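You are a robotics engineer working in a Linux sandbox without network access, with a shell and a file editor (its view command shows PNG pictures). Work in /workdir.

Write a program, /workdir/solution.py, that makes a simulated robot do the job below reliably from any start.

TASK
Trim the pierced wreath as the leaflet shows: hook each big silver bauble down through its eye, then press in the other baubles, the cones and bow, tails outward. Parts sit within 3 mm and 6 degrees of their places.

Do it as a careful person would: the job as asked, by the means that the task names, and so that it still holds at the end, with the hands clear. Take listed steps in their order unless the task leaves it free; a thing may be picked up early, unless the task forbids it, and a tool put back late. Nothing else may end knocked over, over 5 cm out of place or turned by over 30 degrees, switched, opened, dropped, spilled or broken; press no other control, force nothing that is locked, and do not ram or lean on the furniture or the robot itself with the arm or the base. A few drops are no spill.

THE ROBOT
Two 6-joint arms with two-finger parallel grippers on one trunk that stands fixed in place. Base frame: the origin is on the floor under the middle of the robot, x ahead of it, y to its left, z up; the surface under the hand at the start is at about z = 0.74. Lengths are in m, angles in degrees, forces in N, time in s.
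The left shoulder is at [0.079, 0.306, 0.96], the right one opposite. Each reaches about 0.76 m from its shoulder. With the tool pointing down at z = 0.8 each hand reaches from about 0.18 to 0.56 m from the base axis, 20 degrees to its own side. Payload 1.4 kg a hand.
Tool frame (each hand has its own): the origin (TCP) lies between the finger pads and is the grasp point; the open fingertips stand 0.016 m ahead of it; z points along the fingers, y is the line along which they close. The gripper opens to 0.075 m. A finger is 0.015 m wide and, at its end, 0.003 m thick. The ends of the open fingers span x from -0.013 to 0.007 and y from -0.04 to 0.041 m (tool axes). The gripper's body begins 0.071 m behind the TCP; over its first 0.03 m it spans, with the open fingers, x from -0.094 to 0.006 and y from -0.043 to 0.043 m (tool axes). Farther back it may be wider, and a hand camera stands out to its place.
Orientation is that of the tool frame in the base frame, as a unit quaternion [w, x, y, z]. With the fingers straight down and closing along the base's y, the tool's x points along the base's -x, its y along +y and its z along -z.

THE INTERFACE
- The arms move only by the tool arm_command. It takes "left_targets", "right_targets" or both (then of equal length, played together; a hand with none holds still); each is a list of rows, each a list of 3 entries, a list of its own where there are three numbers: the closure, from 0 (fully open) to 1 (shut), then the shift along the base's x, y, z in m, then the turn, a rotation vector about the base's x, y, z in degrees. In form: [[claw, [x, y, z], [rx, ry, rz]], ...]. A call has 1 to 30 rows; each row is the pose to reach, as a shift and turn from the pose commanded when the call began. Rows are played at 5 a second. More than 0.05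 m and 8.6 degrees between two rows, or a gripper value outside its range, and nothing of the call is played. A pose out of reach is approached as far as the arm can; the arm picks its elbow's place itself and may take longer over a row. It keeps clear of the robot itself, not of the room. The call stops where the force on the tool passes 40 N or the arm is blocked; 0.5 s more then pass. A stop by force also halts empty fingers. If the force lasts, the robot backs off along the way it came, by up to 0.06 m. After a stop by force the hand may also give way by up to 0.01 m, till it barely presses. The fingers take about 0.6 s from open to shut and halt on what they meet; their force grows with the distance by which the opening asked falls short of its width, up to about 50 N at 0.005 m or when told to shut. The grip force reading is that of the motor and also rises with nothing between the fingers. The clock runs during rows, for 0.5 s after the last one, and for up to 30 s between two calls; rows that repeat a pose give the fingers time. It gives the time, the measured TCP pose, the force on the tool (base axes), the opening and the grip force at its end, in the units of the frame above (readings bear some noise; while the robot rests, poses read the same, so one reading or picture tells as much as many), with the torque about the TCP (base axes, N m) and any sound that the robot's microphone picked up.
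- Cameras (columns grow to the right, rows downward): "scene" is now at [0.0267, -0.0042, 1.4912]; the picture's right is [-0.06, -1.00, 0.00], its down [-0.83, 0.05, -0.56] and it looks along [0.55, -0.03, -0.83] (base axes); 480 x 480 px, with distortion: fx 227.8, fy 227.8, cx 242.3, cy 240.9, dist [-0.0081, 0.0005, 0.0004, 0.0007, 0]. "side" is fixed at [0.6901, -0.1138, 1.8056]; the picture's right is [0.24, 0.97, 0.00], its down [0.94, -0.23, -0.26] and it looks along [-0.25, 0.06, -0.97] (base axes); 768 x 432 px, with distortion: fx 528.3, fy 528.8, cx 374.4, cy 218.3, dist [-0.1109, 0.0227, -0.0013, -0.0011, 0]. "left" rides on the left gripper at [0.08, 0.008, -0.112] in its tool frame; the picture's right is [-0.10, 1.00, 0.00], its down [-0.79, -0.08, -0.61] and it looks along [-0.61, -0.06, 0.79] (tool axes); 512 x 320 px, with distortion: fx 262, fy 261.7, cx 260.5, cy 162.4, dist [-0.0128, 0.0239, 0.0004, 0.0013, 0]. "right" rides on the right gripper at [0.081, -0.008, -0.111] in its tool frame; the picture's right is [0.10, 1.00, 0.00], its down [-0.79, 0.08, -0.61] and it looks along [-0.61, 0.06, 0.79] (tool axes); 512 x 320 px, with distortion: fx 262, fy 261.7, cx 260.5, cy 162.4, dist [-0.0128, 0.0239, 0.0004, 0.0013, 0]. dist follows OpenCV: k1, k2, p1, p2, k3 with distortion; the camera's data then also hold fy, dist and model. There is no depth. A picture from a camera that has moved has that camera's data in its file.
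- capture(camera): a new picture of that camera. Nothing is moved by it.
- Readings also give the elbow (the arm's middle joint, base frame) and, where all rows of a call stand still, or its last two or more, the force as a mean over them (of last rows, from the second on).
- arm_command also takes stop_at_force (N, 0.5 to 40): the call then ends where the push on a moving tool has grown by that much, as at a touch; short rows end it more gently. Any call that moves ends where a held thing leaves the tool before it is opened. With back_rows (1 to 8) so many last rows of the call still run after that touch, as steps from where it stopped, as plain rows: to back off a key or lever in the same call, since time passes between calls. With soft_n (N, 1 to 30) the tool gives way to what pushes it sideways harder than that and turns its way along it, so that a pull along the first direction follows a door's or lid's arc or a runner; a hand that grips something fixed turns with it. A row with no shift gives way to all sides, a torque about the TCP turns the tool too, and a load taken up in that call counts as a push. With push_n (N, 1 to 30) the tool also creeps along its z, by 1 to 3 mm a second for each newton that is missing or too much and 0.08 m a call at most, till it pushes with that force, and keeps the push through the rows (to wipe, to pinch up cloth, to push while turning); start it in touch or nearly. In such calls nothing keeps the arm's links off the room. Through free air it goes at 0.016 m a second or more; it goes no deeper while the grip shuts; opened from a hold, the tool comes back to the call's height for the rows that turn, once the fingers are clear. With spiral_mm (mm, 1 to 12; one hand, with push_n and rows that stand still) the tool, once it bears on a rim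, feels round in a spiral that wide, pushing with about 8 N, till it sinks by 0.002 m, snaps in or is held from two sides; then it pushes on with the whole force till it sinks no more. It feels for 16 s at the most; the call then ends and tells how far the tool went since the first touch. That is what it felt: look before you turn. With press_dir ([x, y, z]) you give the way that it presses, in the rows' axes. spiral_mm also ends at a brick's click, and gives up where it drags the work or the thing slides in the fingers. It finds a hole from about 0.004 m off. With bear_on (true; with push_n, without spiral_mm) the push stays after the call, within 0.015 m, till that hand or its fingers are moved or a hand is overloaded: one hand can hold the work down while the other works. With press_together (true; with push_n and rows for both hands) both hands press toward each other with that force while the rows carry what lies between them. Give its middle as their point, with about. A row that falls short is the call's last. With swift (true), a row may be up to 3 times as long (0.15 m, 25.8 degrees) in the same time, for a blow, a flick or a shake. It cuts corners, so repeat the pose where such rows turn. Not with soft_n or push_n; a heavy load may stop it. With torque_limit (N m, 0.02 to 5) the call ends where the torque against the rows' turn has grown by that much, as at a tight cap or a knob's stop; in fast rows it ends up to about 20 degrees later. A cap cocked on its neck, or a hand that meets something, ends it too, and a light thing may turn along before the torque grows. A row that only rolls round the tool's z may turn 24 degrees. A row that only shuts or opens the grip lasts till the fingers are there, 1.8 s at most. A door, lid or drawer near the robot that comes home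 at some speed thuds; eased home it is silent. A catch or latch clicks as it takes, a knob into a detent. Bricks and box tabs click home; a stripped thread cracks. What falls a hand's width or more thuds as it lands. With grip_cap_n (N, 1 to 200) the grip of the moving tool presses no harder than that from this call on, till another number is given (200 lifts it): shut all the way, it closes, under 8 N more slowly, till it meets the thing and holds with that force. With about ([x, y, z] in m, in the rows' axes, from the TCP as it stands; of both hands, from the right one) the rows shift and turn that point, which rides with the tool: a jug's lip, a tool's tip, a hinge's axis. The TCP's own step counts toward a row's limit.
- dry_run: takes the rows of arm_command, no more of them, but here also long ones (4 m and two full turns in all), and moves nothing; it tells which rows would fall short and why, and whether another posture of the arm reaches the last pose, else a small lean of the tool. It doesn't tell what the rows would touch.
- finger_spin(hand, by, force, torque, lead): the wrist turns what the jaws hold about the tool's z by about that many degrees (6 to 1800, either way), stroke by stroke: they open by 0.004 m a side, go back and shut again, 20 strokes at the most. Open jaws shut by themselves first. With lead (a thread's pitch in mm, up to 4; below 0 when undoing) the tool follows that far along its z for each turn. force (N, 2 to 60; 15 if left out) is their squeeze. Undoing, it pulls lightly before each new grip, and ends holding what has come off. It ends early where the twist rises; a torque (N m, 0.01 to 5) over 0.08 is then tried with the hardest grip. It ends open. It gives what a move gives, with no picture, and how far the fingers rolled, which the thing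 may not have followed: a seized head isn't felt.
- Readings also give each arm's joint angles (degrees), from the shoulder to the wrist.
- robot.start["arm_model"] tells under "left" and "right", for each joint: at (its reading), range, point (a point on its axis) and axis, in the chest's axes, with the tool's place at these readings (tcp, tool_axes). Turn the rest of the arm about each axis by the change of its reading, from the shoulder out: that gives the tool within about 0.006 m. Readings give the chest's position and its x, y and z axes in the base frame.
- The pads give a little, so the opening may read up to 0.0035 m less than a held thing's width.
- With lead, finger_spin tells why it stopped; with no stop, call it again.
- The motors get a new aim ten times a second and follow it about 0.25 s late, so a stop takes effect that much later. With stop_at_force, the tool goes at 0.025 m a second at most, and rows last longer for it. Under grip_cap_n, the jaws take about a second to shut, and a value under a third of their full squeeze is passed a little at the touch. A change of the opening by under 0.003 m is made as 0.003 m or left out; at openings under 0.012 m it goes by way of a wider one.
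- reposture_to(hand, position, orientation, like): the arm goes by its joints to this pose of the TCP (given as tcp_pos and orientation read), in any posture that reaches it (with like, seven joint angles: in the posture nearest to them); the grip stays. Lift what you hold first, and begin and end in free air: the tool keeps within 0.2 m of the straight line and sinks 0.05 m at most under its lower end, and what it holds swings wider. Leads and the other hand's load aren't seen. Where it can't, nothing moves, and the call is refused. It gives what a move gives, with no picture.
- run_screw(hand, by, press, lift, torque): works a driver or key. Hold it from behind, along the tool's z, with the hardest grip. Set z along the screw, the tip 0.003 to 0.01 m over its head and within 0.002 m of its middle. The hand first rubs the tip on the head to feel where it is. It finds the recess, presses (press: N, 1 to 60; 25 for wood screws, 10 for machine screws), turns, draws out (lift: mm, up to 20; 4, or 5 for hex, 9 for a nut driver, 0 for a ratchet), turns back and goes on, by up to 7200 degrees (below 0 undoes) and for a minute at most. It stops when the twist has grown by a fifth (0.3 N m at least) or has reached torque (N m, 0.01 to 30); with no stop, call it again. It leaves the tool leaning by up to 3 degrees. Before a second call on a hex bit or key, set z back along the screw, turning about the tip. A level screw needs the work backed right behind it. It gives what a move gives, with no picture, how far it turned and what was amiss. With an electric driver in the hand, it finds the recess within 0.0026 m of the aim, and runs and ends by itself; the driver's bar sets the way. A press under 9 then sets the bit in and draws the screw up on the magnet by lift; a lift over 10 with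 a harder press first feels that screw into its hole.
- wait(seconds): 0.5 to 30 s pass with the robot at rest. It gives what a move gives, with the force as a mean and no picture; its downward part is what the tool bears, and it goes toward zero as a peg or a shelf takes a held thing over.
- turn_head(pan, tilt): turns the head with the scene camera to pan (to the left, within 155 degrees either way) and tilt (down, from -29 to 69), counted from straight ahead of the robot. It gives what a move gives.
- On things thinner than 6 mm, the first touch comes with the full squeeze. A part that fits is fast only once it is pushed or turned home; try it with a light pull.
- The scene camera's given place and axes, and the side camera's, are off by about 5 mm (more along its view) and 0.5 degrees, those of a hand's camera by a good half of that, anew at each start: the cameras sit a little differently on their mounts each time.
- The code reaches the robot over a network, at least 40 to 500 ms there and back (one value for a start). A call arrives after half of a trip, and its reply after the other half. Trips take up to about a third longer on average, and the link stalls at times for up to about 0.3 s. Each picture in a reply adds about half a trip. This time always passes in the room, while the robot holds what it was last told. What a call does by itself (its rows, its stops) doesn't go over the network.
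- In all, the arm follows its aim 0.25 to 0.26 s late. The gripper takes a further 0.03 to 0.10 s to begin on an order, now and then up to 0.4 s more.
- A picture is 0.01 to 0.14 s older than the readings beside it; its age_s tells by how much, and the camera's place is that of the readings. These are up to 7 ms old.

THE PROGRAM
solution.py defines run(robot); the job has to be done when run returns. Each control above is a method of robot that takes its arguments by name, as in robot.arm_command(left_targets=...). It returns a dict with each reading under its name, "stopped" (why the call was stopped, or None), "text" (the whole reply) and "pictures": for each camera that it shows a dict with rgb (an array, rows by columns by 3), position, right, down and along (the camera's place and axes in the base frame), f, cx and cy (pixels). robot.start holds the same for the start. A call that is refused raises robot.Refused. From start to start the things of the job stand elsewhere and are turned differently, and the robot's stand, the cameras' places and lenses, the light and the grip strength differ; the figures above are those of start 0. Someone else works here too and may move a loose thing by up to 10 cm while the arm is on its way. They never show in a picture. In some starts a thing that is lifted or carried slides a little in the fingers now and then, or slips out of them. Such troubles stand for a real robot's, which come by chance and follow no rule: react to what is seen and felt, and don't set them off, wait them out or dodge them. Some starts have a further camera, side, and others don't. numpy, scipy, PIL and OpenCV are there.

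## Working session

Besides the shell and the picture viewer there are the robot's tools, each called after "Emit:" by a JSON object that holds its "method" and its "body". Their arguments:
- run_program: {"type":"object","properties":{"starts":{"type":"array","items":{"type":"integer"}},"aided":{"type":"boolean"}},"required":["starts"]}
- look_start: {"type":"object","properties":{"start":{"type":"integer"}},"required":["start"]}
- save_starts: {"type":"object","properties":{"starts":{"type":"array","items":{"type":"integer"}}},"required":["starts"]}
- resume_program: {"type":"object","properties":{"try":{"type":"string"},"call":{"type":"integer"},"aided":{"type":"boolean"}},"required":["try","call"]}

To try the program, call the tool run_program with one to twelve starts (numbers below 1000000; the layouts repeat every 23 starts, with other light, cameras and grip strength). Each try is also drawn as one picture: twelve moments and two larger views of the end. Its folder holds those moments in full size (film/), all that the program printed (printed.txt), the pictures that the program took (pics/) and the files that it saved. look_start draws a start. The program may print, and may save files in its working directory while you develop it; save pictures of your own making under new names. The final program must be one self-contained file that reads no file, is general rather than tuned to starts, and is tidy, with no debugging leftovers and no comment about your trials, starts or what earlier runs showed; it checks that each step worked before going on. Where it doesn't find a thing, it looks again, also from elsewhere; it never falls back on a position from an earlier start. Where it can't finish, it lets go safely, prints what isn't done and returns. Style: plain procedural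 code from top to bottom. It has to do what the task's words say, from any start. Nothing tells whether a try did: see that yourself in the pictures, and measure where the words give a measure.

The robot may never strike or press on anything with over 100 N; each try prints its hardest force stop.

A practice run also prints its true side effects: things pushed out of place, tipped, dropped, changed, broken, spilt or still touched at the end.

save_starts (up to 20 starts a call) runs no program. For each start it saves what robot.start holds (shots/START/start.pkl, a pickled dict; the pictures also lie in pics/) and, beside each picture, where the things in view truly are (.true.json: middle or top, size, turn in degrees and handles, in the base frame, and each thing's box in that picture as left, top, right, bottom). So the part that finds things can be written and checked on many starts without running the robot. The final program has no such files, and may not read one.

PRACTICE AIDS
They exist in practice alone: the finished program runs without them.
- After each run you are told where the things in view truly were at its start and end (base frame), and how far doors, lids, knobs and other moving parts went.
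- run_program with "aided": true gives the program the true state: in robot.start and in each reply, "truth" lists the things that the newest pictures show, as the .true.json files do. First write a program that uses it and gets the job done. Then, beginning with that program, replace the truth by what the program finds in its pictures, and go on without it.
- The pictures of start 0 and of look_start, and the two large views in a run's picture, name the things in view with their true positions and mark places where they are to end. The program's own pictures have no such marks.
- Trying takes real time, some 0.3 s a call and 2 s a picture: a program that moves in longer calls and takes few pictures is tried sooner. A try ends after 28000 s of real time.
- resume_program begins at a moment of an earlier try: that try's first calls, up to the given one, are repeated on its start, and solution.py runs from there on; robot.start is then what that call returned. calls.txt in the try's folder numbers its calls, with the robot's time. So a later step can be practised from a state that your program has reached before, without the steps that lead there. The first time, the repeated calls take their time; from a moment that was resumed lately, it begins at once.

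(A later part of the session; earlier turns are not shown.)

Emit:
{"method": "run_program", "body": {"starts": [74,75,76,77,78,79,80,81,85,72,90,91], "aided": true}}

```text
start 74: the program ran to its end; ended at 3037 s after 1380 calls; force stops 0; side effects: none; picture: runs/056_start74/film.png
truly, at the start (base frame, m): pierced wreath middle [0.467, -0.063, 0.756], turned -90.0 degrees; big eyed bauble middle [0.346, 0.26, 0.786], turned -149.0 degrees; big eyed bauble middle [0.421, 0.26, 0.786], turned -149.0 degrees; big eyed bauble middle [0.496, 0.26, 0.786], turned -149.0 degrees; beaded wreath hook middle [0.269, 0.231, 0.744], turned 88.0 degrees; capless red bauble middle [0.37, -0.219, 0.762], turned 112.0 degrees; capless gold bauble middle [0.274, -0.365, 0.758], turned 92.0 degrees; beaded wreath hook middle [0.485, 0.132, 0.744], turned 9.0 degrees; capless red bauble middle [0.392, -0.317, 0.782], turned -90.0 degrees; capless gold bauble middle [0.392, -0.389, 0.782], turned -90.0 degrees; beaded wreath hook middle [0.371, 0.338, 0.744], turned 117.0 degrees; capless red bauble middle [0.611, -0.264, 0.758], turned 174.0 degrees; capless gold bauble middle [0.353, -0.46, 0.758], turned -151.0 degrees; stemmed pine cone middle [0.525, -0.495, 0.753], turned -53.0 degrees; stemmed pine cone middle [0.659, -0.412, 0.753], turned 0.0 degrees; velvet bow middle [0.56, -0.353, 0.77], turned -90.0 degrees
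truly, at the end (base frame, m): pierced wreath middle [0.451, -0.054, 0.756], turned -86.0 degrees; big eyed bauble middle [0.399, 0.043, 0.789], turned 111.0 degrees; big eyed bauble middle [0.414, -0.159, 0.788], turned 75.0 degrees; big eyed bauble middle [0.562, -0.052, 0.789], turned -173.0 degrees; beaded wreath hook middle [0.432, 0.06, 0.769], turned -88.0 degrees; capless red bauble middle [0.364, -0.124, 0.784], turned 48.0 degrees; capless gold bauble middle [0.467, 0.057, 0.784], turned -139.0 degrees; beaded wreath hook middle [0.449, -0.16, 0.769], turned -85.0 degrees; capless red bauble middle [0.354, 0.001, 0.784], turned -110.0 degrees; capless gold bauble middle [0.484, -0.161, 0.784], turned 168.0 degrees; beaded wreath hook middle [0.566, -0.017, 0.77], turned -83.0 degrees; capless red bauble middle [0.548, -0.111, 0.784], turned -79.0 degrees; capless gold bauble middle [0.54, 0.015, 0.784], turned -175.0 degrees; stemmed pine cone middle [0.508, 0.043, 0.78], turned 107.0 degrees; stemmed pine cone middle [0.52, -0.142, 0.78], turned 112.0 degrees; velvet bow middle [0.324, -0.064, 0.772], turned -85.0 degrees
t 3036 unfilled [] steps [4, 4, 4, 5, 5, 6, 3, 2, 1, 1, 2, 1, 5, 7, 2]
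bad []

start 75: the program ran to its end; ended at 4177 s after 1888 calls; force stops 0; side effects: none; picture: runs/056_start75/film.png
truly, at the start (base frame, m): pierced wreath middle [0.5, 0.079, 0.756], turned -91.0 degrees; big eyed bauble middle [0.376, 0.426, 0.786], turned -150.0 degrees; big eyed bauble middle [0.451, 0.425, 0.786], turned -150.0 degrees; big eyed bauble middle [0.526, 0.425, 0.786], turned -150.0 degrees; beaded wreath hook middle [0.482, 0.29, 0.744], turned 57.0 degrees; capless red bauble middle [0.321, -0.199, 0.758], turned 100.0 degrees; capless gold bauble middle [0.389, -0.328, 0.758], turned 160.0 degrees; beaded wreath hook middle [0.77, 0.396, 0.744], turned -135.0 degrees; capless red bauble middle [0.442, -0.167, 0.782], turned -90.0 degrees; capless gold bauble middle [0.442, -0.239, 0.782], turned -90.0 degrees; beaded wreath hook middle [0.35, 0.288, 0.744], turned 124.0 degrees; capless red bauble middle [0.449, -0.321, 0.758], turned -179.0 degrees; capless gold bauble middle [0.504, -0.239, 0.782], turned -90.0 degrees; stemmed pine cone middle [0.571, -0.327, 0.753], turned 108.0 degrees; stemmed pine cone middle [0.548, -0.103, 0.753], turned 0.0 degrees; velvet bow middle [0.725, -0.179, 0.754], turned -27.0 degrees
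truly, at the end (base frame, m): pierced wreath middle [0.49, 0.073, 0.756], turned -97.0 degrees; big eyed bauble middle [0.457, 0.179, 0.788], turned 105.0 degrees; big eyed bauble middle [0.432, -0.022, 0.788], turned 61.0 degrees; big eyed bauble middle [0.599, 0.053, 0.788], turned 175.0 degrees; beaded wreath hook middle [0.466, -0.031, 0.77], turned -101.0 degrees; capless red bauble middle [0.39, 0.022, 0.784], turned 122.0 degrees; capless gold bauble middle [0.59, 0.123, 0.784], turned -158.0 degrees; beaded wreath hook middle [0.61, 0.086, 0.77], turned -101.0 degrees; capless red bauble middle [0.573, -0.002, 0.784], turned -90.0 degrees; capless gold bauble middle [0.528, 0.178, 0.784], turned -45.0 degrees; beaded wreath hook middle [0.494, 0.189, 0.77], turned -97.0 degrees; capless red bauble middle [0.406, 0.147, 0.784], turned -125.0 degrees; capless gold bauble middle [0.5, -0.039, 0.784], turned -151.0 degrees; stemmed pine cone middle [0.564, 0.157, 0.78], turned 119.0 degrees; stemmed pine cone middle [0.54, -0.028, 0.78], turned -75.0 degrees; velvet bow middle [0.363, 0.088, 0.772], turned -96.0 degrees
t 4177 unfilled [] steps [4, 4, 4, 7, 5, 15, 1, 1, 1, 1, 2, 2, 7, 7, 6]
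bad []

start 76: the program ran to its end; ended at 4067 s after 1878 calls; force stops 0; side effects: none; picture: runs/056_start76/film.png
truly, at the start (base frame, m): pierced wreath middle [0.467, -0.063, 0.756], turned -90.0 degrees; big eyed bauble middle [0.348, 0.285, 0.786], turned -151.0 degrees; big eyed bauble middle [0.423, 0.283, 0.786], turned -151.0 degrees; big eyed bauble middle [0.498, 0.281, 0.786], turned -151.0 degrees; beaded wreath hook middle [0.278, 0.158, 0.744], turned -163.0 degrees; capless red bauble middle [0.275, -0.333, 0.758], turned -96.0 degrees; capless gold bauble middle [0.33, -0.389, 0.782], turned -90.0 degrees; beaded wreath hook middle [0.266, -0.022, 0.744], turned -179.0 degrees; capless red bauble middle [0.368, -0.215, 0.764], turned 77.0 degrees; capless gold bauble middle [0.476, -0.476, 0.758], turned -5.0 degrees; beaded wreath hook middle [0.59, 0.168, 0.744], turned 81.0 degrees; capless red bauble middle [0.592, -0.461, 0.758], turned -45.0 degrees; capless gold bauble middle [0.272, -0.458, 0.758], turned 166.0 degrees; stemmed pine cone middle [0.375, -0.486, 0.753], turned 125.0 degrees; stemmed pine cone middle [0.657, -0.372, 0.753], turned 60.0 degrees; velvet bow middle [0.56, -0.353, 0.77], turned -90.0 degrees
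truly, at the end (base frame, m): pierced wreath middle [0.467, -0.06, 0.756], turned -87.0 degrees; big eyed bauble middle [0.417, 0.039, 0.788], turned 113.0 degrees; big eyed bauble middle [0.426, -0.163, 0.788], turned 74.0 degrees; big eyed bauble middle [0.578, -0.061, 0.788], turned -176.0 degrees; beaded wreath hook middle [0.582, -0.026, 0.77], turned -84.0 degrees; capless red bauble middle [0.377, -0.127, 0.784], turned 172.0 degrees; capless gold bauble middle [0.496, -0.168, 0.784], turned 174.0 degrees; beaded wreath hook middle [0.463, -0.174, 0.765], turned -146.0 degrees; capless red bauble middle [0.561, -0.12, 0.784], turned 84.0 degrees; capless gold bauble middle [0.486, 0.05, 0.784], turned -66.0 degrees; beaded wreath hook middle [0.45, 0.055, 0.77], turned -89.0 degrees; capless red bauble middle [0.371, -0.002, 0.784], turned -158.0 degrees; capless gold bauble middle [0.557, 0.006, 0.784], turned 179.0 degrees; stemmed pine cone middle [0.526, 0.035, 0.78], turned 110.0 degrees; stemmed pine cone middle [0.533, -0.15, 0.78], turned -139.0 degrees; velvet bow middle [0.339, -0.066, 0.772], turned -87.0 degrees
t 4066 unfilled [3] steps [4, 4, 5, 14, 6, 12, 3, 1, 1, 1, 2, 2, 4, 4, 3]
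bad []

start 77: the program ran to its end; ended at 4729 s after 2103 calls; force stops 0; side effects: wr hook2 on the floor; picture: runs/056_start77/film.png
truly, at the start (base frame, m): pierced wreath middle [0.517, 0.037, 0.756], turned -90.0 degrees; big eyed bauble middle [0.396, 0.36, 0.786], turned -149.0 degrees; big eyed bauble middle [0.471, 0.36, 0.786], turned -149.0 degrees; big eyed bauble middle [0.546, 0.36, 0.786], turned -149.0 degrees; beaded wreath hook middle [0.674, 0.254, 0.744], turned -96.0 degrees; capless red bauble middle [0.38, -0.216, 0.782], turned -90.0 degrees; capless gold bauble middle [0.379, -0.348, 0.76], turned 40.0 degrees; beaded wreath hook middle [0.357, 0.241, 0.744], turned 67.0 degrees; capless red bauble middle [0.689, -0.247, 0.758], turned 93.0 degrees; capless gold bauble middle [0.442, -0.288, 0.782], turned -90.0 degrees; beaded wreath hook middle [0.332, 0.327, 0.744], turned -23.0 degrees; capless red bauble middle [0.529, -0.358, 0.758], turned -163.0 degrees; capless gold bauble middle [0.452, -0.379, 0.758], turned -91.0 degrees; stemmed pine cone middle [0.605, -0.165, 0.753], turned -104.0 degrees; stemmed pine cone middle [0.644, -0.395, 0.753], turned 145.0 degrees; velvet bow middle [0.61, -0.252, 0.77], turned -90.0 degrees
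truly, at the end (base frame, m): pierced wreath middle [0.516, 0.037, 0.756], turned -89.0 degrees; big eyed bauble middle [0.469, 0.137, 0.788], turned 110.0 degrees; big eyed bauble middle [0.471, -0.067, 0.788], turned 65.0 degrees; big eyed bauble middle [0.627, 0.032, 0.788], turned -176.0 degrees; beaded wreath hook middle [0.504, 0.153, 0.769], turned -90.0 degrees; capless red bauble middle [0.424, -0.027, 0.784], turned 95.0 degrees; capless gold bauble middle [0.539, 0.147, 0.784], turned -135.0 degrees; beaded wreath hook middle [0.507, -0.069, 0.77], turned -90.0 degrees; capless red bauble middle [0.609, -0.026, 0.784], turned -159.0 degrees; capless gold bauble middle [0.542, -0.072, 0.784], turned -158.0 degrees; beaded wreath hook middle [0.049, 0.186, 0.004], turned 26.0 degrees; capless red bauble middle [0.422, 0.098, 0.784], turned 167.0 degrees; capless gold bauble middle [0.609, 0.1, 0.784], turned -149.0 degrees; stemmed pine cone middle [0.579, -0.055, 0.78], turned 84.0 degrees; stemmed pine cone middle [0.578, 0.13, 0.78], turned 149.0 degrees; velvet bow middle [0.389, 0.035, 0.772], turned -89.0 degrees
t 4729 unfilled [0, 5] steps [44, 4, 5, 6, 5, 44, 3, 1, 1, 1, 3, 2, 5, 3, 3]
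bad []

start 78: the program ran to its end; ended at 3635 s after 1633 calls; force stops 0; side effects: none; picture: runs/056_start78/film.png
truly, at the start (base frame, m): pierced wreath middle [0.417, 0.087, 0.756], turned -90.0 degrees; big eyed bauble middle [0.28, 0.414, 0.786], turned -141.0 degrees; big eyed bauble middle [0.354, 0.424, 0.786], turned -141.0 degrees; big eyed bauble middle [0.429, 0.434, 0.786], turned -141.0 degrees; beaded wreath hook middle [0.268, 0.269, 0.744], turned -84.0 degrees; capless red bauble middle [0.228, -0.13, 0.758], turned 89.0 degrees; capless gold bauble middle [0.274, -0.344, 0.758], turned -150.0 degrees; beaded wreath hook middle [0.433, 0.311, 0.744], turned 92.0 degrees; capless red bauble middle [0.342, -0.166, 0.782], turned -90.0 degrees; capless gold bauble middle [0.371, -0.305, 0.758], turned 82.0 degrees; beaded wreath hook middle [0.632, 0.469, 0.744], turned 173.0 degrees; capless red bauble middle [0.527, -0.313, 0.758], turned 41.0 degrees; capless gold bauble middle [0.598, -0.238, 0.758], turned -87.0 degrees; stemmed pine cone middle [0.469, -0.117, 0.753], turned -101.0 degrees; stemmed pine cone middle [0.305, -0.115, 0.753], turned -96.0 degrees; velvet bow middle [0.51, -0.203, 0.77], turned -90.0 degrees
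truly, at the end (base frame, m): pierced wreath middle [0.41, 0.077, 0.756], turned -94.0 degrees; big eyed bauble middle [0.358, -0.021, 0.788], turned 70.0 degrees; big eyed bauble middle [0.52, 0.063, 0.788], turned -179.0 degrees; big eyed bauble middle [0.372, 0.181, 0.788], turned 104.0 degrees; beaded wreath hook middle [0.392, -0.027, 0.77], turned -94.0 degrees; capless red bauble middle [0.313, 0.021, 0.784], turned 46.0 degrees; capless gold bauble middle [0.508, 0.132, 0.784], turned -142.0 degrees; beaded wreath hook middle [0.408, 0.193, 0.769], turned -92.0 degrees; capless red bauble middle [0.497, 0.006, 0.784], turned -41.0 degrees; capless gold bauble middle [0.442, 0.184, 0.784], turned -97.0 degrees; beaded wreath hook middle [0.529, 0.096, 0.77], turned -94.0 degrees; capless red bauble middle [0.322, 0.146, 0.784], turned -156.0 degrees; capless gold bauble middle [0.427, -0.034, 0.784], turned -35.0 degrees; stemmed pine cone middle [0.465, -0.021, 0.78], turned -50.0 degrees; stemmed pine cone middle [0.48, 0.164, 0.78], turned 138.0 degrees; velvet bow middle [0.283, 0.086, 0.772], turned -95.0 degrees
t 3635 unfilled [] steps [4, 4, 5, 5, 6, 12, 1, 2, 1, 1, 1, 2, 7, 2, 2]
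bad []

start 79: the program ran to its end; ended at 3352 s after 1545 calls; force stops 0; side effects: none; picture: runs/056_start79/film.png
truly, at the start (base frame, m): pierced wreath middle [0.417, -0.063, 0.756], turned -90.0 degrees; big eyed bauble middle [0.296, 0.26, 0.786], turned -149.0 degrees; big eyed bauble middle [0.371, 0.26, 0.786], turned -149.0 degrees; big eyed bauble middle [0.446, 0.26, 0.786], turned -149.0 degrees; beaded wreath hook middle [0.546, 0.141, 0.744], turned -157.0 degrees; capless red bauble middle [0.33, -0.448, 0.758], turned 75.0 degrees; capless gold bauble middle [0.275, -0.185, 0.758], turned -66.0 degrees; beaded wreath hook middle [0.248, 0.147, 0.744], turned 88.0 degrees; capless red bauble middle [0.342, -0.316, 0.782], turned -90.0 degrees; capless gold bauble middle [0.342, -0.388, 0.782], turned -90.0 degrees; beaded wreath hook middle [0.416, 0.325, 0.744], turned -105.0 degrees; capless red bauble middle [0.404, -0.316, 0.782], turned -90.0 degrees; capless gold bauble middle [0.61, -0.351, 0.758], turned 12.0 degrees; stemmed pine cone middle [0.521, -0.471, 0.753], turned -102.0 degrees; stemmed pine cone middle [0.432, -0.488, 0.753], turned 72.0 degrees; velvet bow middle [0.51, -0.352, 0.77], turned -90.0 degrees
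truly, at the end (base frame, m): pierced wreath middle [0.418, -0.063, 0.756], turned -90.0 degrees; big eyed bauble middle [0.373, 0.038, 0.788], turned 97.0 degrees; big eyed bauble middle [0.372, -0.164, 0.788], turned 72.0 degrees; big eyed bauble middle [0.529, -0.069, 0.788], turned -180.0 degrees; beaded wreath hook middle [0.408, 0.053, 0.769], turned -91.0 degrees; capless red bauble middle [0.325, 0.0, 0.784], turned -114.0 degrees; capless gold bauble middle [0.442, -0.172, 0.784], turned 120.0 degrees; beaded wreath hook middle [0.406, -0.168, 0.771], turned -86.0 degrees; capless red bauble middle [0.325, -0.125, 0.784], turned -11.0 degrees; capless gold bauble middle [0.511, -0.001, 0.784], turned 20.0 degrees; beaded wreath hook middle [0.535, -0.035, 0.77], turned -90.0 degrees; capless red bauble middle [0.509, -0.127, 0.784], turned -54.0 degrees; capless gold bauble middle [0.442, 0.046, 0.784], turned -58.0 degrees; stemmed pine cone middle [0.479, -0.156, 0.78], turned 79.0 degrees; stemmed pine cone middle [0.482, 0.029, 0.78], turned 98.0 degrees; velvet bow middle [0.29, -0.062, 0.772], turned -90.0 degrees
t 3351 unfilled [] steps [4, 7, 5, 9, 4, 8, 1, 1, 1, 1, 1, 1, 3, 3, 2]
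bad [(1, 'silver', [-0.0, -0.0, 0.0], 114, 78)]

start 80: the program ran to its end; ended at 5007 s after 2055 calls; force stops 0; side effects: none; picture: runs/056_start80/film.png
truly, at the start (base frame, m): pierced wreath middle [0.514, 0.002, 0.756], turned -88.0 degrees; big eyed bauble middle [0.384, 0.325, 0.786], turned -147.0 degrees; big eyed bauble middle [0.459, 0.328, 0.786], turned -147.0 degrees; big eyed bauble middle [0.534, 0.33, 0.786], turned -147.0 degrees; beaded wreath hook middle [0.353, 0.197, 0.744], turned -92.0 degrees; capless red bauble middle [0.376, -0.253, 0.782], turned -89.0 degrees; capless gold bauble middle [0.366, -0.415, 0.758], turned 109.0 degrees; beaded wreath hook middle [0.425, 0.187, 0.744], turned -168.0 degrees; capless red bauble middle [0.756, -0.25, 0.758], turned -175.0 degrees; capless gold bauble middle [0.462, -0.423, 0.758], turned -12.0 degrees; beaded wreath hook middle [0.742, 0.335, 0.744], turned -61.0 degrees; capless red bauble middle [0.661, -0.379, 0.758], turned -2.0 degrees; capless gold bauble middle [0.501, -0.324, 0.782], turned -89.0 degrees; stemmed pine cone middle [0.541, -0.432, 0.753], turned 102.0 degrees; stemmed pine cone middle [0.741, -0.303, 0.753], turned -45.0 degrees; velvet bow middle [0.606, -0.287, 0.77], turned -89.0 degrees
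truly, at the end (base frame, m): pierced wreath middle [0.515, -0.001, 0.756], turned -90.0 degrees; big eyed bauble middle [0.469, 0.1, 0.788], turned 108.0 degrees; big eyed bauble middle [0.469, -0.102, 0.788], turned 72.0 degrees; big eyed bauble middle [0.625, -0.007, 0.788], turned -176.0 degrees; beaded wreath hook middle [0.504, 0.115, 0.771], turned -91.0 degrees; capless red bauble middle [0.422, -0.063, 0.784], turned 110.0 degrees; capless gold bauble middle [0.608, 0.061, 0.784], turned -149.0 degrees; beaded wreath hook middle [0.504, -0.106, 0.771], turned -91.0 degrees; capless red bauble middle [0.606, -0.065, 0.784], turned 117.0 degrees; capless gold bauble middle [0.539, 0.109, 0.784], turned -97.0 degrees; beaded wreath hook middle [0.632, 0.027, 0.77], turned -94.0 degrees; capless red bauble middle [0.422, 0.062, 0.784], turned 161.0 degrees; capless gold bauble middle [0.539, -0.11, 0.784], turned -53.0 degrees; stemmed pine cone middle [0.576, -0.094, 0.78], turned 77.0 degrees; stemmed pine cone middle [0.578, 0.091, 0.78], turned 64.0 degrees; velvet bow middle [0.387, 0.0, 0.772], turned -91.0 degrees
TIME UP
t 5005 unfilled [0] steps [4, 3, 4, 3, 4, 15, 5, 1, 1, 1, 1, 2, 7, 14, 5]
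bad []

start 81: the program ran to its end; ended at 5030 s after 1968 calls; force stops 0; side effects: wr large1 on the floor; picture: runs/056_start81/film.png
truly, at the start (base frame, m): pierced wreath middle [0.417, 0.037, 0.756], turned -90.0 degrees; big eyed bauble middle [0.296, 0.36, 0.786], turned -149.0 degrees; big eyed bauble middle [0.371, 0.36, 0.786], turned -149.0 degrees; big eyed bauble middle [0.446, 0.36, 0.786], turned -149.0 degrees; beaded wreath hook middle [0.419, 0.23, 0.744], turned -65.0 degrees; capless red bauble middle [0.253, -0.208, 0.782], turned -86.0 degrees; capless gold bauble middle [0.232, -0.409, 0.758], turned 75.0 degrees; beaded wreath hook middle [0.236, 0.257, 0.744], turned 0.0 degrees; capless red bauble middle [0.375, -0.352, 0.758], turned 87.0 degrees; capless gold bauble middle [0.319, -0.276, 0.782], turned -86.0 degrees; beaded wreath hook middle [0.557, 0.301, 0.744], turned 46.0 degrees; capless red bauble middle [0.377, -0.2, 0.782], turned -86.0 degrees; capless gold bauble middle [0.7, -0.288, 0.758], turned 33.0 degrees; stemmed pine cone middle [0.563, -0.345, 0.753], turned 3.0 degrees; stemmed pine cone middle [0.686, -0.233, 0.753], turned 53.0 degrees; velvet bow middle [0.484, -0.229, 0.77], turned -86.0 degrees
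truly, at the end (base frame, m): pierced wreath middle [0.503, 0.121, 0.777], turned 37.0 degrees; big eyed bauble middle [0.427, 0.034, 0.799], turned 158.0 degrees; big eyed bauble middle [0.444, 0.362, 0.023], turned 43.0 degrees; big eyed bauble middle [0.374, -0.062, 0.764], turned 74.0 degrees; beaded wreath hook middle [0.472, -0.012, 0.744], turned 94.0 degrees; capless red bauble middle [0.253, -0.208, 0.782], turned -86.0 degrees; capless gold bauble middle [0.232, -0.409, 0.758], turned 75.0 degrees; beaded wreath hook middle [0.459, 0.216, 0.794], turned -91.0 degrees; capless red bauble middle [0.375, -0.352, 0.758], turned 87.0 degrees; capless gold bauble middle [0.319, -0.276, 0.782], turned -86.0 degrees; beaded wreath hook middle [0.441, 0.052, 0.777], turned -51.0 degrees; capless red bauble middle [0.377, -0.2, 0.782], turned -86.0 degrees; capless gold bauble middle [0.7, -0.288, 0.758], turned 33.0 degrees; stemmed pine cone middle [0.563, -0.345, 0.753], turned 3.0 degrees; stemmed pine cone middle [0.686, -0.233, 0.753], turned 53.0 degrees; velvet bow middle [0.484, -0.229, 0.77], turned -86.0 degrees
TIME UP
t 5029 unfilled [0, 1, 5, 6, 7, 8, 9, 10, 11, 12, 13, 14] steps [10, 7, 4, 3, 8, 36, 0, 0, 0, 0, 0, 0, 0, 0, 0]
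bad [(2, 'silver', [-149.0, 101.0, 11.0], 117, -61), (3, 'hook', [-100.0, 98.0, 25.0], 113, -38), (4, 'hook', [-23.0, 11.0, 8.0], 53, 2)]

start 85: the program ran to its end; ended at 2931 s after 1269 calls; force stops 0; side effects: none; picture: runs/056_start85/film.png
truly, at the start (base frame, m): pierced wreath middle [0.373, -0.015, 0.756], turned -3.0 degrees; big eyed bauble middle [0.301, 0.325, 0.786], turned -149.0 degrees; big eyed bauble middle [0.376, 0.325, 0.786], turned -149.0 degrees; big eyed bauble middle [0.451, 0.325, 0.786], turned -149.0 degrees; beaded wreath hook middle [0.215, 0.288, 0.744], turned 72.0 degrees; capless red bauble middle [0.28, -0.266, 0.782], turned -90.0 degrees; capless gold bauble middle [0.28, -0.338, 0.782], turned -90.0 degrees; beaded wreath hook middle [0.578, 0.282, 0.744], turned -16.0 degrees; capless red bauble middle [0.603, -0.356, 0.758], turned 31.0 degrees; capless gold bauble middle [0.312, -0.205, 0.758], turned 129.0 degrees; beaded wreath hook middle [0.503, 0.191, 0.744], turned -111.0 degrees; capless red bauble middle [0.386, -0.412, 0.758], turned 63.0 degrees; capless gold bauble middle [0.489, -0.395, 0.758], turned 146.0 degrees; stemmed pine cone middle [0.292, -0.392, 0.753], turned 81.0 degrees; stemmed pine cone middle [0.275, -0.435, 0.753], turned -101.0 degrees; velvet bow middle [0.51, -0.302, 0.77], turned -90.0 degrees
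truly, at the end (base frame, m): pierced wreath middle [0.371, -0.016, 0.756], turned -1.0 degrees; big eyed bauble middle [0.269, -0.058, 0.789], turned -165.0 degrees; big eyed bauble middle [0.38, 0.095, 0.788], turned -91.0 degrees; big eyed bauble middle [0.471, -0.063, 0.788], turned 161.0 degrees; beaded wreath hook middle [0.255, -0.024, 0.769], turned 0.0 degrees; capless red bauble middle [0.438, 0.075, 0.784], turned -129.0 degrees; capless gold bauble middle [0.262, 0.011, 0.784], turned -85.0 degrees; beaded wreath hook middle [0.346, 0.102, 0.769], turned -2.0 degrees; capless red bauble middle [0.432, -0.11, 0.784], turned -79.0 degrees; capless gold bauble middle [0.481, 0.006, 0.784], turned 96.0 degrees; beaded wreath hook middle [0.476, -0.029, 0.77], turned -2.0 degrees; capless red bauble middle [0.306, -0.107, 0.784], turned -55.0 degrees; capless gold bauble middle [0.312, 0.079, 0.784], turned -49.0 degrees; stemmed pine cone middle [0.466, 0.044, 0.78], turned 164.0 degrees; stemmed pine cone middle [0.28, 0.05, 0.78], turned 32.0 degrees; velvet bow middle [0.368, -0.143, 0.772], turned -1.0 degrees
t 2930 unfilled [] steps [4, 4, 4, 4, 7, 5, 2, 1, 1, 1, 1, 1, 4, 6, 2]
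bad []

start 72: the program ran to its end; ended at 5011 s after 2167 calls; force stops 0; side effects: none; picture: runs/056_start72/film.png
truly, at the start (base frame, m): pierced wreath middle [0.53, 0.004, 0.756], turned -2.0 degrees; big eyed bauble middle [0.396, 0.31, 0.786], turned -149.0 degrees; big eyed bauble middle [0.471, 0.31, 0.786], turned -149.0 degrees; big eyed bauble middle [0.546, 0.31, 0.786], turned -149.0 degrees; beaded wreath hook middle [0.338, 0.222, 0.744], turned 32.0 degrees; capless red bauble middle [0.38, -0.266, 0.782], turned -90.0 degrees; capless gold bauble middle [0.38, -0.338, 0.782], turned -90.0 degrees; beaded wreath hook middle [0.322, 0.115, 0.744], turned -25.0 degrees; capless red bauble middle [0.503, -0.469, 0.758], turned 110.0 degrees; capless gold bauble middle [0.624, -0.488, 0.758], turned 84.0 degrees; beaded wreath hook middle [0.652, 0.234, 0.744], turned 62.0 degrees; capless red bauble middle [0.445, -0.166, 0.758], turned 35.0 degrees; capless gold bauble middle [0.733, -0.242, 0.763], turned 66.0 degrees; stemmed pine cone middle [0.346, -0.205, 0.753], turned -76.0 degrees; stemmed pine cone middle [0.723, -0.284, 0.753], turned 93.0 degrees; velvet bow middle [0.374, -0.447, 0.754], turned -24.0 degrees
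truly, at the end (base frame, m): pierced wreath middle [0.534, 0.004, 0.756], turned -4.0 degrees; big eyed bauble middle [0.429, -0.035, 0.788], turned -176.0 degrees; big eyed bauble middle [0.547, 0.115, 0.788], turned -92.0 degrees; big eyed bauble middle [0.632, -0.047, 0.788], turned 160.0 degrees; beaded wreath hook middle [0.514, 0.123, 0.77], turned -5.0 degrees; capless red bauble middle [0.591, -0.093, 0.784], turned -13.0 degrees; capless gold bauble middle [0.645, 0.021, 0.784], turned -15.0 degrees; beaded wreath hook middle [0.418, 0.001, 0.769], turned -3.0 degrees; capless red bauble middle [0.466, -0.085, 0.784], turned 109.0 degrees; capless gold bauble middle [0.427, 0.035, 0.784], turned -143.0 degrees; beaded wreath hook middle [0.639, -0.013, 0.77], turned -6.0 degrees; capless red bauble middle [0.604, 0.092, 0.784], turned 90.0 degrees; capless gold bauble middle [0.73, -0.238, 0.762], turned 39.0 degrees; stemmed pine cone middle [0.348, -0.214, 0.753], turned -83.0 degrees; stemmed pine cone middle [0.715, -0.337, 0.753], turned 89.0 degrees; velvet bow middle [0.374, -0.447, 0.754], turned -24.0 degrees
TIME UP
t 5011 unfilled [11, 12, 13, 14] steps [5, 11, 3, 11, 4, 14, 2, 2, 1, 10, 2, 12, 0, 0, 0]
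bad [(1, 'silver', [1.0, 0.0, 0.0], 114, 79)]

start 90: the program ran to its end; ended at 3486 s after 1599 calls; force stops 0; side effects: none; picture: runs/056_start90/film.png
truly, at the start (base frame, m): pierced wreath middle [0.517, -0.063, 0.756], turned -90.0 degrees; big eyed bauble middle [0.396, 0.26, 0.786], turned -149.0 degrees; big eyed bauble middle [0.471, 0.26, 0.786], turned -149.0 degrees; big eyed bauble middle [0.546, 0.26, 0.786], turned -149.0 degrees; beaded wreath hook middle [0.422, 0.143, 0.744], turned 88.0 degrees; capless red bauble middle [0.472, -0.479, 0.758], turned 160.0 degrees; capless gold bauble middle [0.454, -0.4, 0.782], turned 141.0 degrees; beaded wreath hook middle [0.634, 0.23, 0.744], turned 136.0 degrees; capless red bauble middle [0.455, -0.328, 0.782], turned -91.0 degrees; capless gold bauble middle [0.393, -0.327, 0.782], turned -84.0 degrees; beaded wreath hook middle [0.34, 0.162, 0.744], turned 34.0 degrees; capless red bauble middle [0.701, -0.332, 0.758], turned -56.0 degrees; capless gold bauble middle [0.574, -0.476, 0.758], turned -96.0 degrees; stemmed pine cone middle [0.384, -0.502, 0.753], turned 75.0 degrees; stemmed pine cone middle [0.534, -0.257, 0.753], turned 65.0 degrees; velvet bow middle [0.701, -0.435, 0.754], turned -94.0 degrees
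truly, at the end (base frame, m): pierced wreath middle [0.515, -0.063, 0.756], turned -91.0 degrees; big eyed bauble middle [0.471, 0.039, 0.788], turned 108.0 degrees; big eyed bauble middle [0.468, -0.163, 0.788], turned 72.0 degrees; big eyed bauble middle [0.626, -0.07, 0.788], turned -178.0 degrees; beaded wreath hook middle [0.503, -0.168, 0.771], turned -91.0 degrees; capless red bauble middle [0.423, 0.001, 0.784], turned -127.0 degrees; capless gold bauble middle [0.54, 0.047, 0.784], turned 162.0 degrees; beaded wreath hook middle [0.632, -0.036, 0.77], turned -90.0 degrees; capless red bauble middle [0.421, -0.124, 0.784], turned 50.0 degrees; capless gold bauble middle [0.538, -0.172, 0.784], turned -78.0 degrees; beaded wreath hook middle [0.505, 0.053, 0.77], turned -90.0 degrees; capless red bauble middle [0.606, -0.128, 0.784], turned -110.0 degrees; capless gold bauble middle [0.609, -0.002, 0.784], turned -156.0 degrees; stemmed pine cone middle [0.579, 0.029, 0.78], turned 129.0 degrees; stemmed pine cone middle [0.576, -0.157, 0.78], turned 137.0 degrees; velvet bow middle [0.388, -0.061, 0.774], turned -92.0 degrees
t 3486 unfilled [] steps [8, 4, 5, 7, 7, 11, 1, 1, 1, 2, 1, 2, 4, 2, 3]
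bad []

start 91: the program ran to its end; ended at 3018 s after 1213 calls; force stops 0; side effects: none; picture: runs/056_start91/film.png
truly, at the start (base frame, m): pierced wreath middle [0.456, 0.05, 0.756], turned 96.0 degrees; big eyed bauble middle [0.346, 0.36, 0.786], turned -149.0 degrees; big eyed bauble middle [0.421, 0.36, 0.786], turned -149.0 degrees; big eyed bauble middle [0.496, 0.36, 0.786], turned -149.0 degrees; beaded wreath hook middle [0.616, 0.3, 0.744], turned 40.0 degrees; capless red bauble middle [0.283, -0.34, 0.758], turned -66.0 degrees; capless gold bauble middle [0.675, -0.231, 0.758], turned -9.0 degrees; beaded wreath hook middle [0.486, 0.234, 0.744], turned 94.0 degrees; capless red bauble middle [0.392, -0.216, 0.782], turned -90.0 degrees; capless gold bauble middle [0.494, -0.388, 0.758], turned -155.0 degrees; beaded wreath hook middle [0.483, 0.435, 0.744], turned 175.0 degrees; capless red bauble middle [0.454, -0.216, 0.782], turned -90.0 degrees; capless gold bauble middle [0.358, -0.355, 0.758], turned 124.0 degrees; stemmed pine cone middle [0.431, -0.362, 0.753], turned -133.0 degrees; stemmed pine cone middle [0.325, -0.162, 0.753], turned 81.0 degrees; velvet bow middle [0.56, -0.252, 0.77], turned -90.0 degrees
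truly, at the end (base frame, m): pierced wreath middle [0.463, 0.051, 0.756], turned 95.0 degrees; big eyed bauble middle [0.352, 0.047, 0.788], turned 8.0 degrees; big eyed bauble middle [0.517, -0.046, 0.788], turned -67.0 degrees; big eyed bauble middle [0.499, 0.155, 0.788], turned -104.0 degrees; beaded wreath hook middle [0.484, -0.064, 0.769], turned 95.0 degrees; capless red bauble middle [0.561, -0.003, 0.784], turned -177.0 degrees; capless gold bauble middle [0.429, 0.157, 0.784], turned -79.0 degrees; beaded wreath hook middle [0.463, 0.157, 0.77], turned 93.0 degrees; capless red bauble middle [0.365, 0.106, 0.784], turned 11.0 degrees; capless gold bauble middle [0.375, -0.02, 0.784], turned -155.0 degrees; beaded wreath hook middle [0.349, 0.012, 0.769], turned 94.0 degrees; capless red bauble middle [0.549, 0.121, 0.784], turned -77.0 degrees; capless gold bauble middle [0.448, -0.061, 0.784], turned -158.0 degrees; stemmed pine cone middle [0.408, -0.047, 0.78], turned 127.0 degrees; stemmed pine cone middle [0.393, 0.138, 0.78], turned -128.0 degrees; velvet bow middle [0.59, 0.062, 0.772], turned 95.0 degrees
t 3017 unfilled [] steps [15, 4, 4, 4, 4, 6, 1, 1, 2, 1, 1, 1, 2, 2, 4]
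bad []
```

```bash
cd /workdir && python3 lg.py 056_start81 0 99999 s | cut -c1-190 | grep -v "^ examine\|^ before\|register\|^ in hand" | awk '/^S 3 /{p=1} p' | head -120
```

```text
S 3 n 335 t 785
 plan cost 4.9 edges 56528 legs [(L,19,15),(R,8,pass),(put,0,8)]
S 3 n 375 t 875
 plan cost 1.9 edges 52318 legs [(put,0,8)]
 eye [0.8 0.4 0] [166 13 38] [181 19 51] proof 10 lead 8 T372,-64,788/72/113
 eye [0.7 0.6 0] [220 21 52] [252 27 70] proof 16 lead 15 T372,-64,788/72/113
 eye [0.4 0.6 0] [65 11 18] [75 12 19] proof 12 lead 7 T372,-64,788/72/113
 eye [0.4 0.7 0] [126 16 33] [150 19 37] proof 16 lead 16 T372,-64,788/72/113
S 3 n 410 t 951
S 4 n 420 t 974
 plan cost 6.2 edges 115302 legs [(L,19,9),(put,0,9),(R,19,3),(L,8,pass),(put,0,6)]
the left arm stopped: stopped in row 16 (left hand): the held thing left the tool; the commanded pose is now the measured one
S 4 n 446 t 1039
S 4 n 455 t 1059
the hook part is not where it was
S 4 n 462 t 1082
 plan cost 5.7 edges 127160 legs [(L,19,12),(put,0,12),(R,19,1),(L,8,pass),(put,0,2)]
S 4 n 494 t 1159
 plan cost 3.5 edges 46813 legs [(R,19,1),(L,8,pass),(put,0,2)]
S 4 n 539 t 1261
 plan cost 1.1 edges 41772 legs [(put,0,3)]
no free way for the right arm
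S 4 n 547 t 1292
 plan cost 1 edges 42423 legs [(put,0,5)]
no free way for the right arm****
 eye [1.2 -4.1 -0] [135 9 39] [172 19 49] proof 7 lead 5 T372,138,788/109/117
 eye [2.4 -7.5 0] [203 18 49] [246 30 74] proof 13 lead 3 T372,138,788/109/117
 eye [-0.4 -0.8 -0] [236 30 65] [282 39 77] proof 18 lead 11 T372,138,788/109/117
 eye [-0.4 -0.9 -0] [296 36 75] [359 46 95] proof 22 lead 7 T372,138,788/109/117
 eye [0.9 -2.8 -0] [49 0 7] [58 0 8] proof 5 lead 5 T372,139,788/109/117
 eye [-0.1 -1.2 -0] [116 8 14] [133 9 18] proof 3 lead 2 T372,139,788/109/117
 eye [-0.5 -0.9 -0] [174 15 32] [208 18 39] proof 6 lead 4 T372,139,788/109/117
 eye [-0.4 -0.8 -0] [232 22 49] [283 26 58] proof 13 lead 15 T372,139,788/109/117
S 4 n 600 t 1435
S 5 n 605 t 1446
the hook part is not where it was
S 5 n 612 t 1469
 plan cost 0 edges 57947 legs
 no plan at start 0 at goal 23639
 plan cost 0 edges 55354 legs
 no plan at start 0 at goal 23679
 strokes left 1000 416 69 best 0.038
 strokes right 1000 430 44 best 0.025
 stroke right gain 0.025 0.144 tilt 34 [39.2 -45.5 0] to [34.9 -18 114.9 34 -18.3 126.4 36.5 -18.9 109] grip cost 4 [1 1 1]
S 5 n 693 t 1705
 plan cost 0 edges 65232 legs
 no plan at start 0 at goal 23833
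 plan cost 0 edges 64434 legs
 no plan at start 0 at goal 23645
 strokes left 1000 378 83 best 0.033
 strokes right 1000 408 87 best 0.036
 stroke right gain 0.024 0.143 tilt 35 [43.5 24.7 0] to [35.5 14.8 -38.4 35.9 14.3 -38.3 35.4 14.7 -38.3] grip cost 4 [1 1 1.1]
S 5 n 717 t 1772
 plan cost 5.2 edges 30713 legs [(R,19,0),(L,8,pass),(put,0,30)]
S 5 n 750 t 1852
 plan cost 2.7 edges 25500 legs [(put,0,31)]
 eye [0.1 -0.4 -0] [96 18 33] [113 24 40] proof 22 lead 23 T528,31,788/-174/115
 eye [0.7 -0.7 -0] [37 9 17] [40 12 20] proof 9 lead 3 T528,31,788/176/117
 eye [0.9 -0.8 -0] [93 13 33] [100 22 38] proof 16 lead 4 T528,31,788/176/117
 eye [0.9 -0.8 -0] [139 28 51] [154 36 57] proof 30 lead 24 T528,31,788/176/117
   ~wreath 417,37,756/-90/0>419,38,756/-90/0 n806
the left arm cannot go straight on
S 5 n 808 t 1990
 plan cost 3.8 edges 30826 legs [(L,8,22),(put,0,24)]
   ~wreath 419,38,756/-90/0>421,39,767/-90/4 n839
the wreath is not where it was
   ~wreath 421,39,767/-90/4>284,457,918/5/64 n850
 wreath again [0 0] [284.2 168.3] [415.9 41.4]
   ~wreath 284,457,918/5/64>323,202,776/-30/8 n852
 wreath again [0.5 0.2] [330.3 179.8] [415.9 41.4]
 wreath again [0.2 0.3] [320.8 170.2] [415.9 41.4]
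 wreath again [0.2 0.2] [344.6 178.3] [415.9 41.4]
S 5 n 866 t 2126
 plan cost 2.7 edges 29733 legs [(put,0,24)]
 eye [8.4 -0.6 0] [0 0 0] [0 0 0] proof 0 lead 0 T387,108,795/138/110*******
the wreath comes up with the hook part
 wreath again [0.2 0.2] [342.7 161.1] [415.9 41.4]
 wreath again [0.2 0.2] [332.5 202.3] [415.9 41.4]
 wreath again [0.2 0.2] [317.9 168.1] [415.9 41.4]
 wreath again [0.2 0.3] [322.3 196] [415.9 41.4]
S 5 n 933 t 2305
the hook part does not show in its place
 wreath again [0.3 0.3] [324.1 189.8] [415.9 41.4]
 wreath again [0.2 0.2] [330 193.8] [415.9 41.4]
 wreath again [0.4 0.3] [304.9 170.8] [415.9 41.4]
 wreath again [0.1 0.3] [325 170.4] [415.9 41.4]
S 5 n 958 t 2378
the hook part does not show in its place
 wreath again [0.2 0.2] [339.2 167.7] [415.9 41.4]
 wreath again [0.2 0.2] [327 190.2] [415.9 41.4]
 wreath again [0.5 0.3] [324.6 169.6] [415.9 41.4]
 wreath again [0.2 0.3] [330.1 182.4] [415.9 41.4]
S 5 n 984 t 2452
the hook part is not where it was
S 5 n 1036 t 2600
 plan cost 9.2 edges 101859 legs [(L,19,29),(put,0,29),(R,19,0),(L,8,pass),(put,0,4)]
the hook part was not gripped as planned
S 5 n 1083 t 2706
 plan cost 0 edges 80849 legs
 no plan at start 0 at goal 23288
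 plan cost 0 edges 85194 legs
 no plan at start 0 at goal 23378
 strokes left 1000 552 244 best 0.197
 stroke left gain 0.197 0.316 tilt 24 [-79.5 -8.9 0] to [-65.8 -5.7 47.6 -65.9 -5.4 48.1 -65.7 -6.3 48.1] grip cost 4 [1 1 1]
S 5 n 1105 t 2766
 plan cost 7.1 edges 102324 legs [(L,19,1),(put,0,1),(R,19,1),(L,8,pass),(put,0,6)]
S 5 n 1142 t 2846
the left board was not where it had been
S 5 n 1177 t 2937
 plan cost 5.1 edges 29842 legs [(R,19,1),(L,8,pass),(put,0,3)]
   ~wreath 323,202,776/-30/8>324,212,776/-28/8 n1247
the right arm stopped: stopped in row 30 (right hand): the held thing left the tool; the commanded pose is now the measured one
S 5 n 1253 t 3105
   ~wreath 324,212,776/-28/8>322,216,777/-28/9 n1257
S 5 n 1260 t 3124
   ~wreath 322,216,777/-28/9>321,220,777/-26/9 n1263
the hook part is not where it was
S 5 n 1269 t 3150
   ~wreath 321,220,777/-26/9>310,223,777/-24/9 n1333
the hook part is not where it was
```

```bash
cd /workdir && python3 lg.py 056_start77 0 99999 s | cut -c1-190 | grep -v "^ examine\|^ before\|register\|^ in hand" | awk '/^S 3 /{p=1} p' | head -150
```

```text
S 3 n 272 t 565
 plan cost 0 edges 118299 legs
 no plan at start 0 at goal 32866
 plan cost 0 edges 108686 legs
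 no plan at start 0 at goal 32965
 strokes left 1000 334 139 best 0.037
 strokes right 1000 262 121 best 0.037
 stroke right gain 0.037 0.157 tilt 39 [-26.1 -54 0] to [-25 -44.8 -18.7 -26.2 -44.1 -19.3 -23.6 -45.5 -17.9] grip cost 4 [1 1 1]
S 3 n 296 t 631
 plan cost 7.1 edges 114994 legs [(L,19,1),(put,0,1),(L,19,9),(R,8,pass),(put,0,8)]
S 3 n 331 t 698
 plan cost 4.7 edges 34919 legs [(L,19,7),(R,8,pass),(put,0,8)]
S 3 n 364 t 763
 plan cost 1.9 edges 33605 legs [(put,0,8)]
 eye [-1 -2.3 -0] [98 14 28] [117 16 34] proof 10 lead 3 T471,-64,788/70/114
 eye [-1 -2.3 -0] [159 20 42] [190 24 52] proof 15 lead 10 T471,-64,788/70/114
 eye [-1 -2.4 -0] [216 28 57] [265 32 70] proof 21 lead 18 T471,-64,788/70/114
 eye [-3.5 -5.5 -0] [61 8 13] [76 12 18] proof 2 lead 1 T471,-65,788/65/118
 eye [-3.3 -5.4 -0] [114 14 22] [131 19 33] proof 8 lead 3 T471,-65,788/65/118
 eye [-3.8 -5.7 -0] [176 12 28] [196 17 42] proof 8 lead 4 T471,-65,788/65/118
 eye [-1.7 -2.1 -0] [228 20 37] [262 26 59] proof 10 lead 4 T471,-65,788/65/118
   ~wreath 517,37,756/-90/0>520,39,756/-89/0 n415
S 3 n 418 t 878
the wreath is not where it was
 wreath again [0.8 0.8] [519.1 34.2] [516.4 34.3]
S 3 n 430 t 903
S 4 n 435 t 916
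 plan cost 7.8 edges 93972 legs [(L,19,36),(put,0,36),(R,19,3),(L,8,pass),(put,0,5)]
S 4 n 470 t 986
 plan cost 3.5 edges 36602 legs [(R,19,1),(L,8,pass),(put,0,8)]
S 4 n 509 t 1063
 plan cost 1 edges 34227 legs [(put,0,8)]
 eye [0.4 -0.6 -0] [96 9 15] [112 12 20] proof 1 lead 1 T473,140,788/109/116
 eye [-0.3 0.7 -0] [168 11 29] [187 16 37] proof 6 lead 5 T473,140,788/109/116
 eye [0 0.1 -0] [228 18 35] [264 24 50] proof 7 lead 4 T473,140,788/109/116
 eye [-0.2 0.4 -0] [291 23 50] [338 30 68] proof 13 lead 11 T473,140,788/109/116
 eye [2.4 -8.3 -0] [42 0 0] [51 0 0] proof 0 lead 0 T473,140,788/109/116
 eye [-0.4 -0.2 -0] [109 6 16] [127 9 18] proof 2 lead 2 T473,140,788/109/116
 eye [-0.5 0.3 -0] [145 15 30] [180 16 37] proof 7 lead 7 T473,140,788/109/116
 eye [-0.6 0.2 -0] [194 19 46] [240 22 53] proof 11 lead 10 T473,140,788/109/116
S 4 n 559 t 1158
S 5 n 564 t 1171
 plan cost 8.8 edges 81504 legs [(L,19,9),(put,0,9),(R,19,15),(L,8,pass),(put,0,51)]
S 5 n 592 t 1224
 plan cost 6 edges 85455 legs [(R,19,17),(L,8,pass),(put,0,43)]
the right arm stopped: stopped in row 8 (right hand): the held thing left the tool; the commanded pose is now the measured one
S 5 n 627 t 1298
the hook part is not where it was
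S 5 n 649 t 1351
no hook part is to be found
S 5 n 700 t 1486
no hook part is to be found
S 5 n 745 t 1597
no hook part is to be found
S 5 n 792 t 1717
no hook part is to be found
S 5 n 854 t 1878
no hook part is to be found
S 5 n 943 t 2103
no hook part is to be found
S 5 n 1001 t 2247
no hook part is to be found
S 5 n 1065 t 2410
the hook part is not where it was
S 5 n 1128 t 2564
no hook part is to be found
S 0 n 1208 t 2744
the hook stands beside the eye
S 0 n 1225 t 2782
the hook stands beside the eye
S 1 n 1239 t 2811
S 2 n 1246 t 2820
S 0 n 1252 t 2833
the hook stands beside the eye
S 6 n 1265 t 2863
 plan cost 4.4 edges 107994 legs [(R,41,39),(put,0,6),(R,41,4),(put,0,54)]
S 6 n 1299 t 2924
 plan cost 2.3 edges 8736 legs [(R,41,4),(put,0,52)]
   ~wreath 520,39,756/-89/0>521,41,756/-89/0 n1319
the wreath is not made out
 wreath again [0.9 0.8] [520.9 38.2] [519.1 34.2]
 wreath again [0.9 0.9] [520.9 37.8] [520.9 38.2]
S 6 n 1333 t 2996
 plan cost 1.2 edges 7660 legs [(put,0,53)]
S 7 n 1360 t 3057
 plan cost 2 edges 26499 legs [(R,41,6),(put,0,6)]
no free way for the left arm
S 8 n 1412 t 3188
 plan cost 2.7 edges 20408 legs [(R,41,16),(put,0,65)]
   ~wreath 521,41,756/-89/0>523,42,756/-89/0 n1442
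S 9 n 1451 t 3268
 plan cost 2 edges 12707 legs [(R,42,12),(put,0,12)]
   ~wreath 523,42,756/-89/0>522,41,757/-89/0 n1491
S 10 n 1496 t 3359
 plan cost 2.6 edges 10381 legs [(R,42,14),(put,0,53)]
the wreath is not made out
 wreath again [0.9 0.8] [522 35.5] [520.9 37.8]
S 10 n 1524 t 3420
 plan cost 1.6 edges 9756 legs [(put,0,53)]
 plan cost 3.3 edges 155094 legs [(put,0,7),(R,42,12),(put,0,49)]
S 10 n 1548 t 3470
 plan cost 2.3 edges 10155 legs [(R,42,11),(put,0,47)]
   ~wreath 522,41,757/-89/0>521,39,756/-88/0 n1580
S 11 n 1588 t 3550
 plan cost 2.3 edges 6375 legs [(R,42,6),(put,0,54)]
the wreath is not where it was
 wreath again [0.8 0.8] [520.3 36.2] [522 35.5]
S 11 n 1610 t 3600
 plan cost 1.3 edges 5905 legs [(put,0,54)]
   ~wreath 521,39,756/-88/0>518,38,756/-89/0 n1623
S 12 n 1631 t 3652
 plan cost 8 edges 93078 legs [(R,4,33),(put,0,37),(R,26,46),(put,9,44)]
S 12 n 1667 t 3720
 plan cost 4.2 edges 13098 legs [(L,4,62),(R,26,pass),(put,0,28)]
the right board was not where it had been
S 12 n 1708 t 3819
 plan cost 4.3 edges 13653 legs [(R,26,46),(put,9,50)]
the wreath is not where it was
 wreath again [0.8 0.7] [516.8 34.3] [520.3 36.2]
 wreath again [0.9 0.8] [517.6 34.8] [516.8 34.3]
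S 12 n 1744 t 3903
 plan cost 2.3 edges 13228 legs [(put,9,50)]
   ~wreath 518,38,756/-89/0>516,37,756/-89/0 n1757
S 12 n 1762 t 3944
S 13 n 1781 t 3985
the cone part is not where it was
S 13 n 1793 t 4011
 plan cost 4 edges 15374 legs [(R,4,18),(L,26,pass),(put,0,25)]
S 13 n 1832 t 4082
 plan cost 1.1 edges 13218 legs [(put,0,25)]
S 14 n 1859 t 4141
 plan cost 3.1 edges 1218 legs [(R,20,19),(put,0,20)]
the wreath is not where it was
 wreath again [0.9 0.8] [516.7 34.3] [517.6 34.8]
S 14 n 1882 t 4196
 plan cost 1.1 edges 1046 legs [(put,0,20)]
S 14 n 1909 t 4248
S 0 n 1916 t 4258
the hook stands beside the eye
S 0 n 1931 t 4293
the hook stands beside the eye
S 0 n 1945 t 4323
the hook stands beside the eye
 inspect 6 red [-0.1 -0 0.2 -0.1 -0.2 -0.4] [199 0] [212 0]
 inspect 8 red [0 0.1 0.2 -0.7 -1 -0.2] [176 0] [196 0]
 inspect 7 red [-0.2 -0.1 -0.1 -0.4 -0.2 -0.2] [174 0] [194 0]
 inspect 9 gold [-0.1 -0.2 0.1 -0.1 -0.2 0.4] [154 0] [159 0]
 inspect 11 gold [0.1 0.2 -0.3 -0.1 -0.1 0.2] [143 0] [171 0]
 inspect 10 gold [0 0.1 -0.2 -0.1 0.2 -0.2] [136 0] [148 0]
 inspect 14 bow [-0.4 0.1 1.3 -0.1 0.4 0.1] [11 0 79 50 29 87 51 30] [23 0 118 57 37 111 54 46]
```

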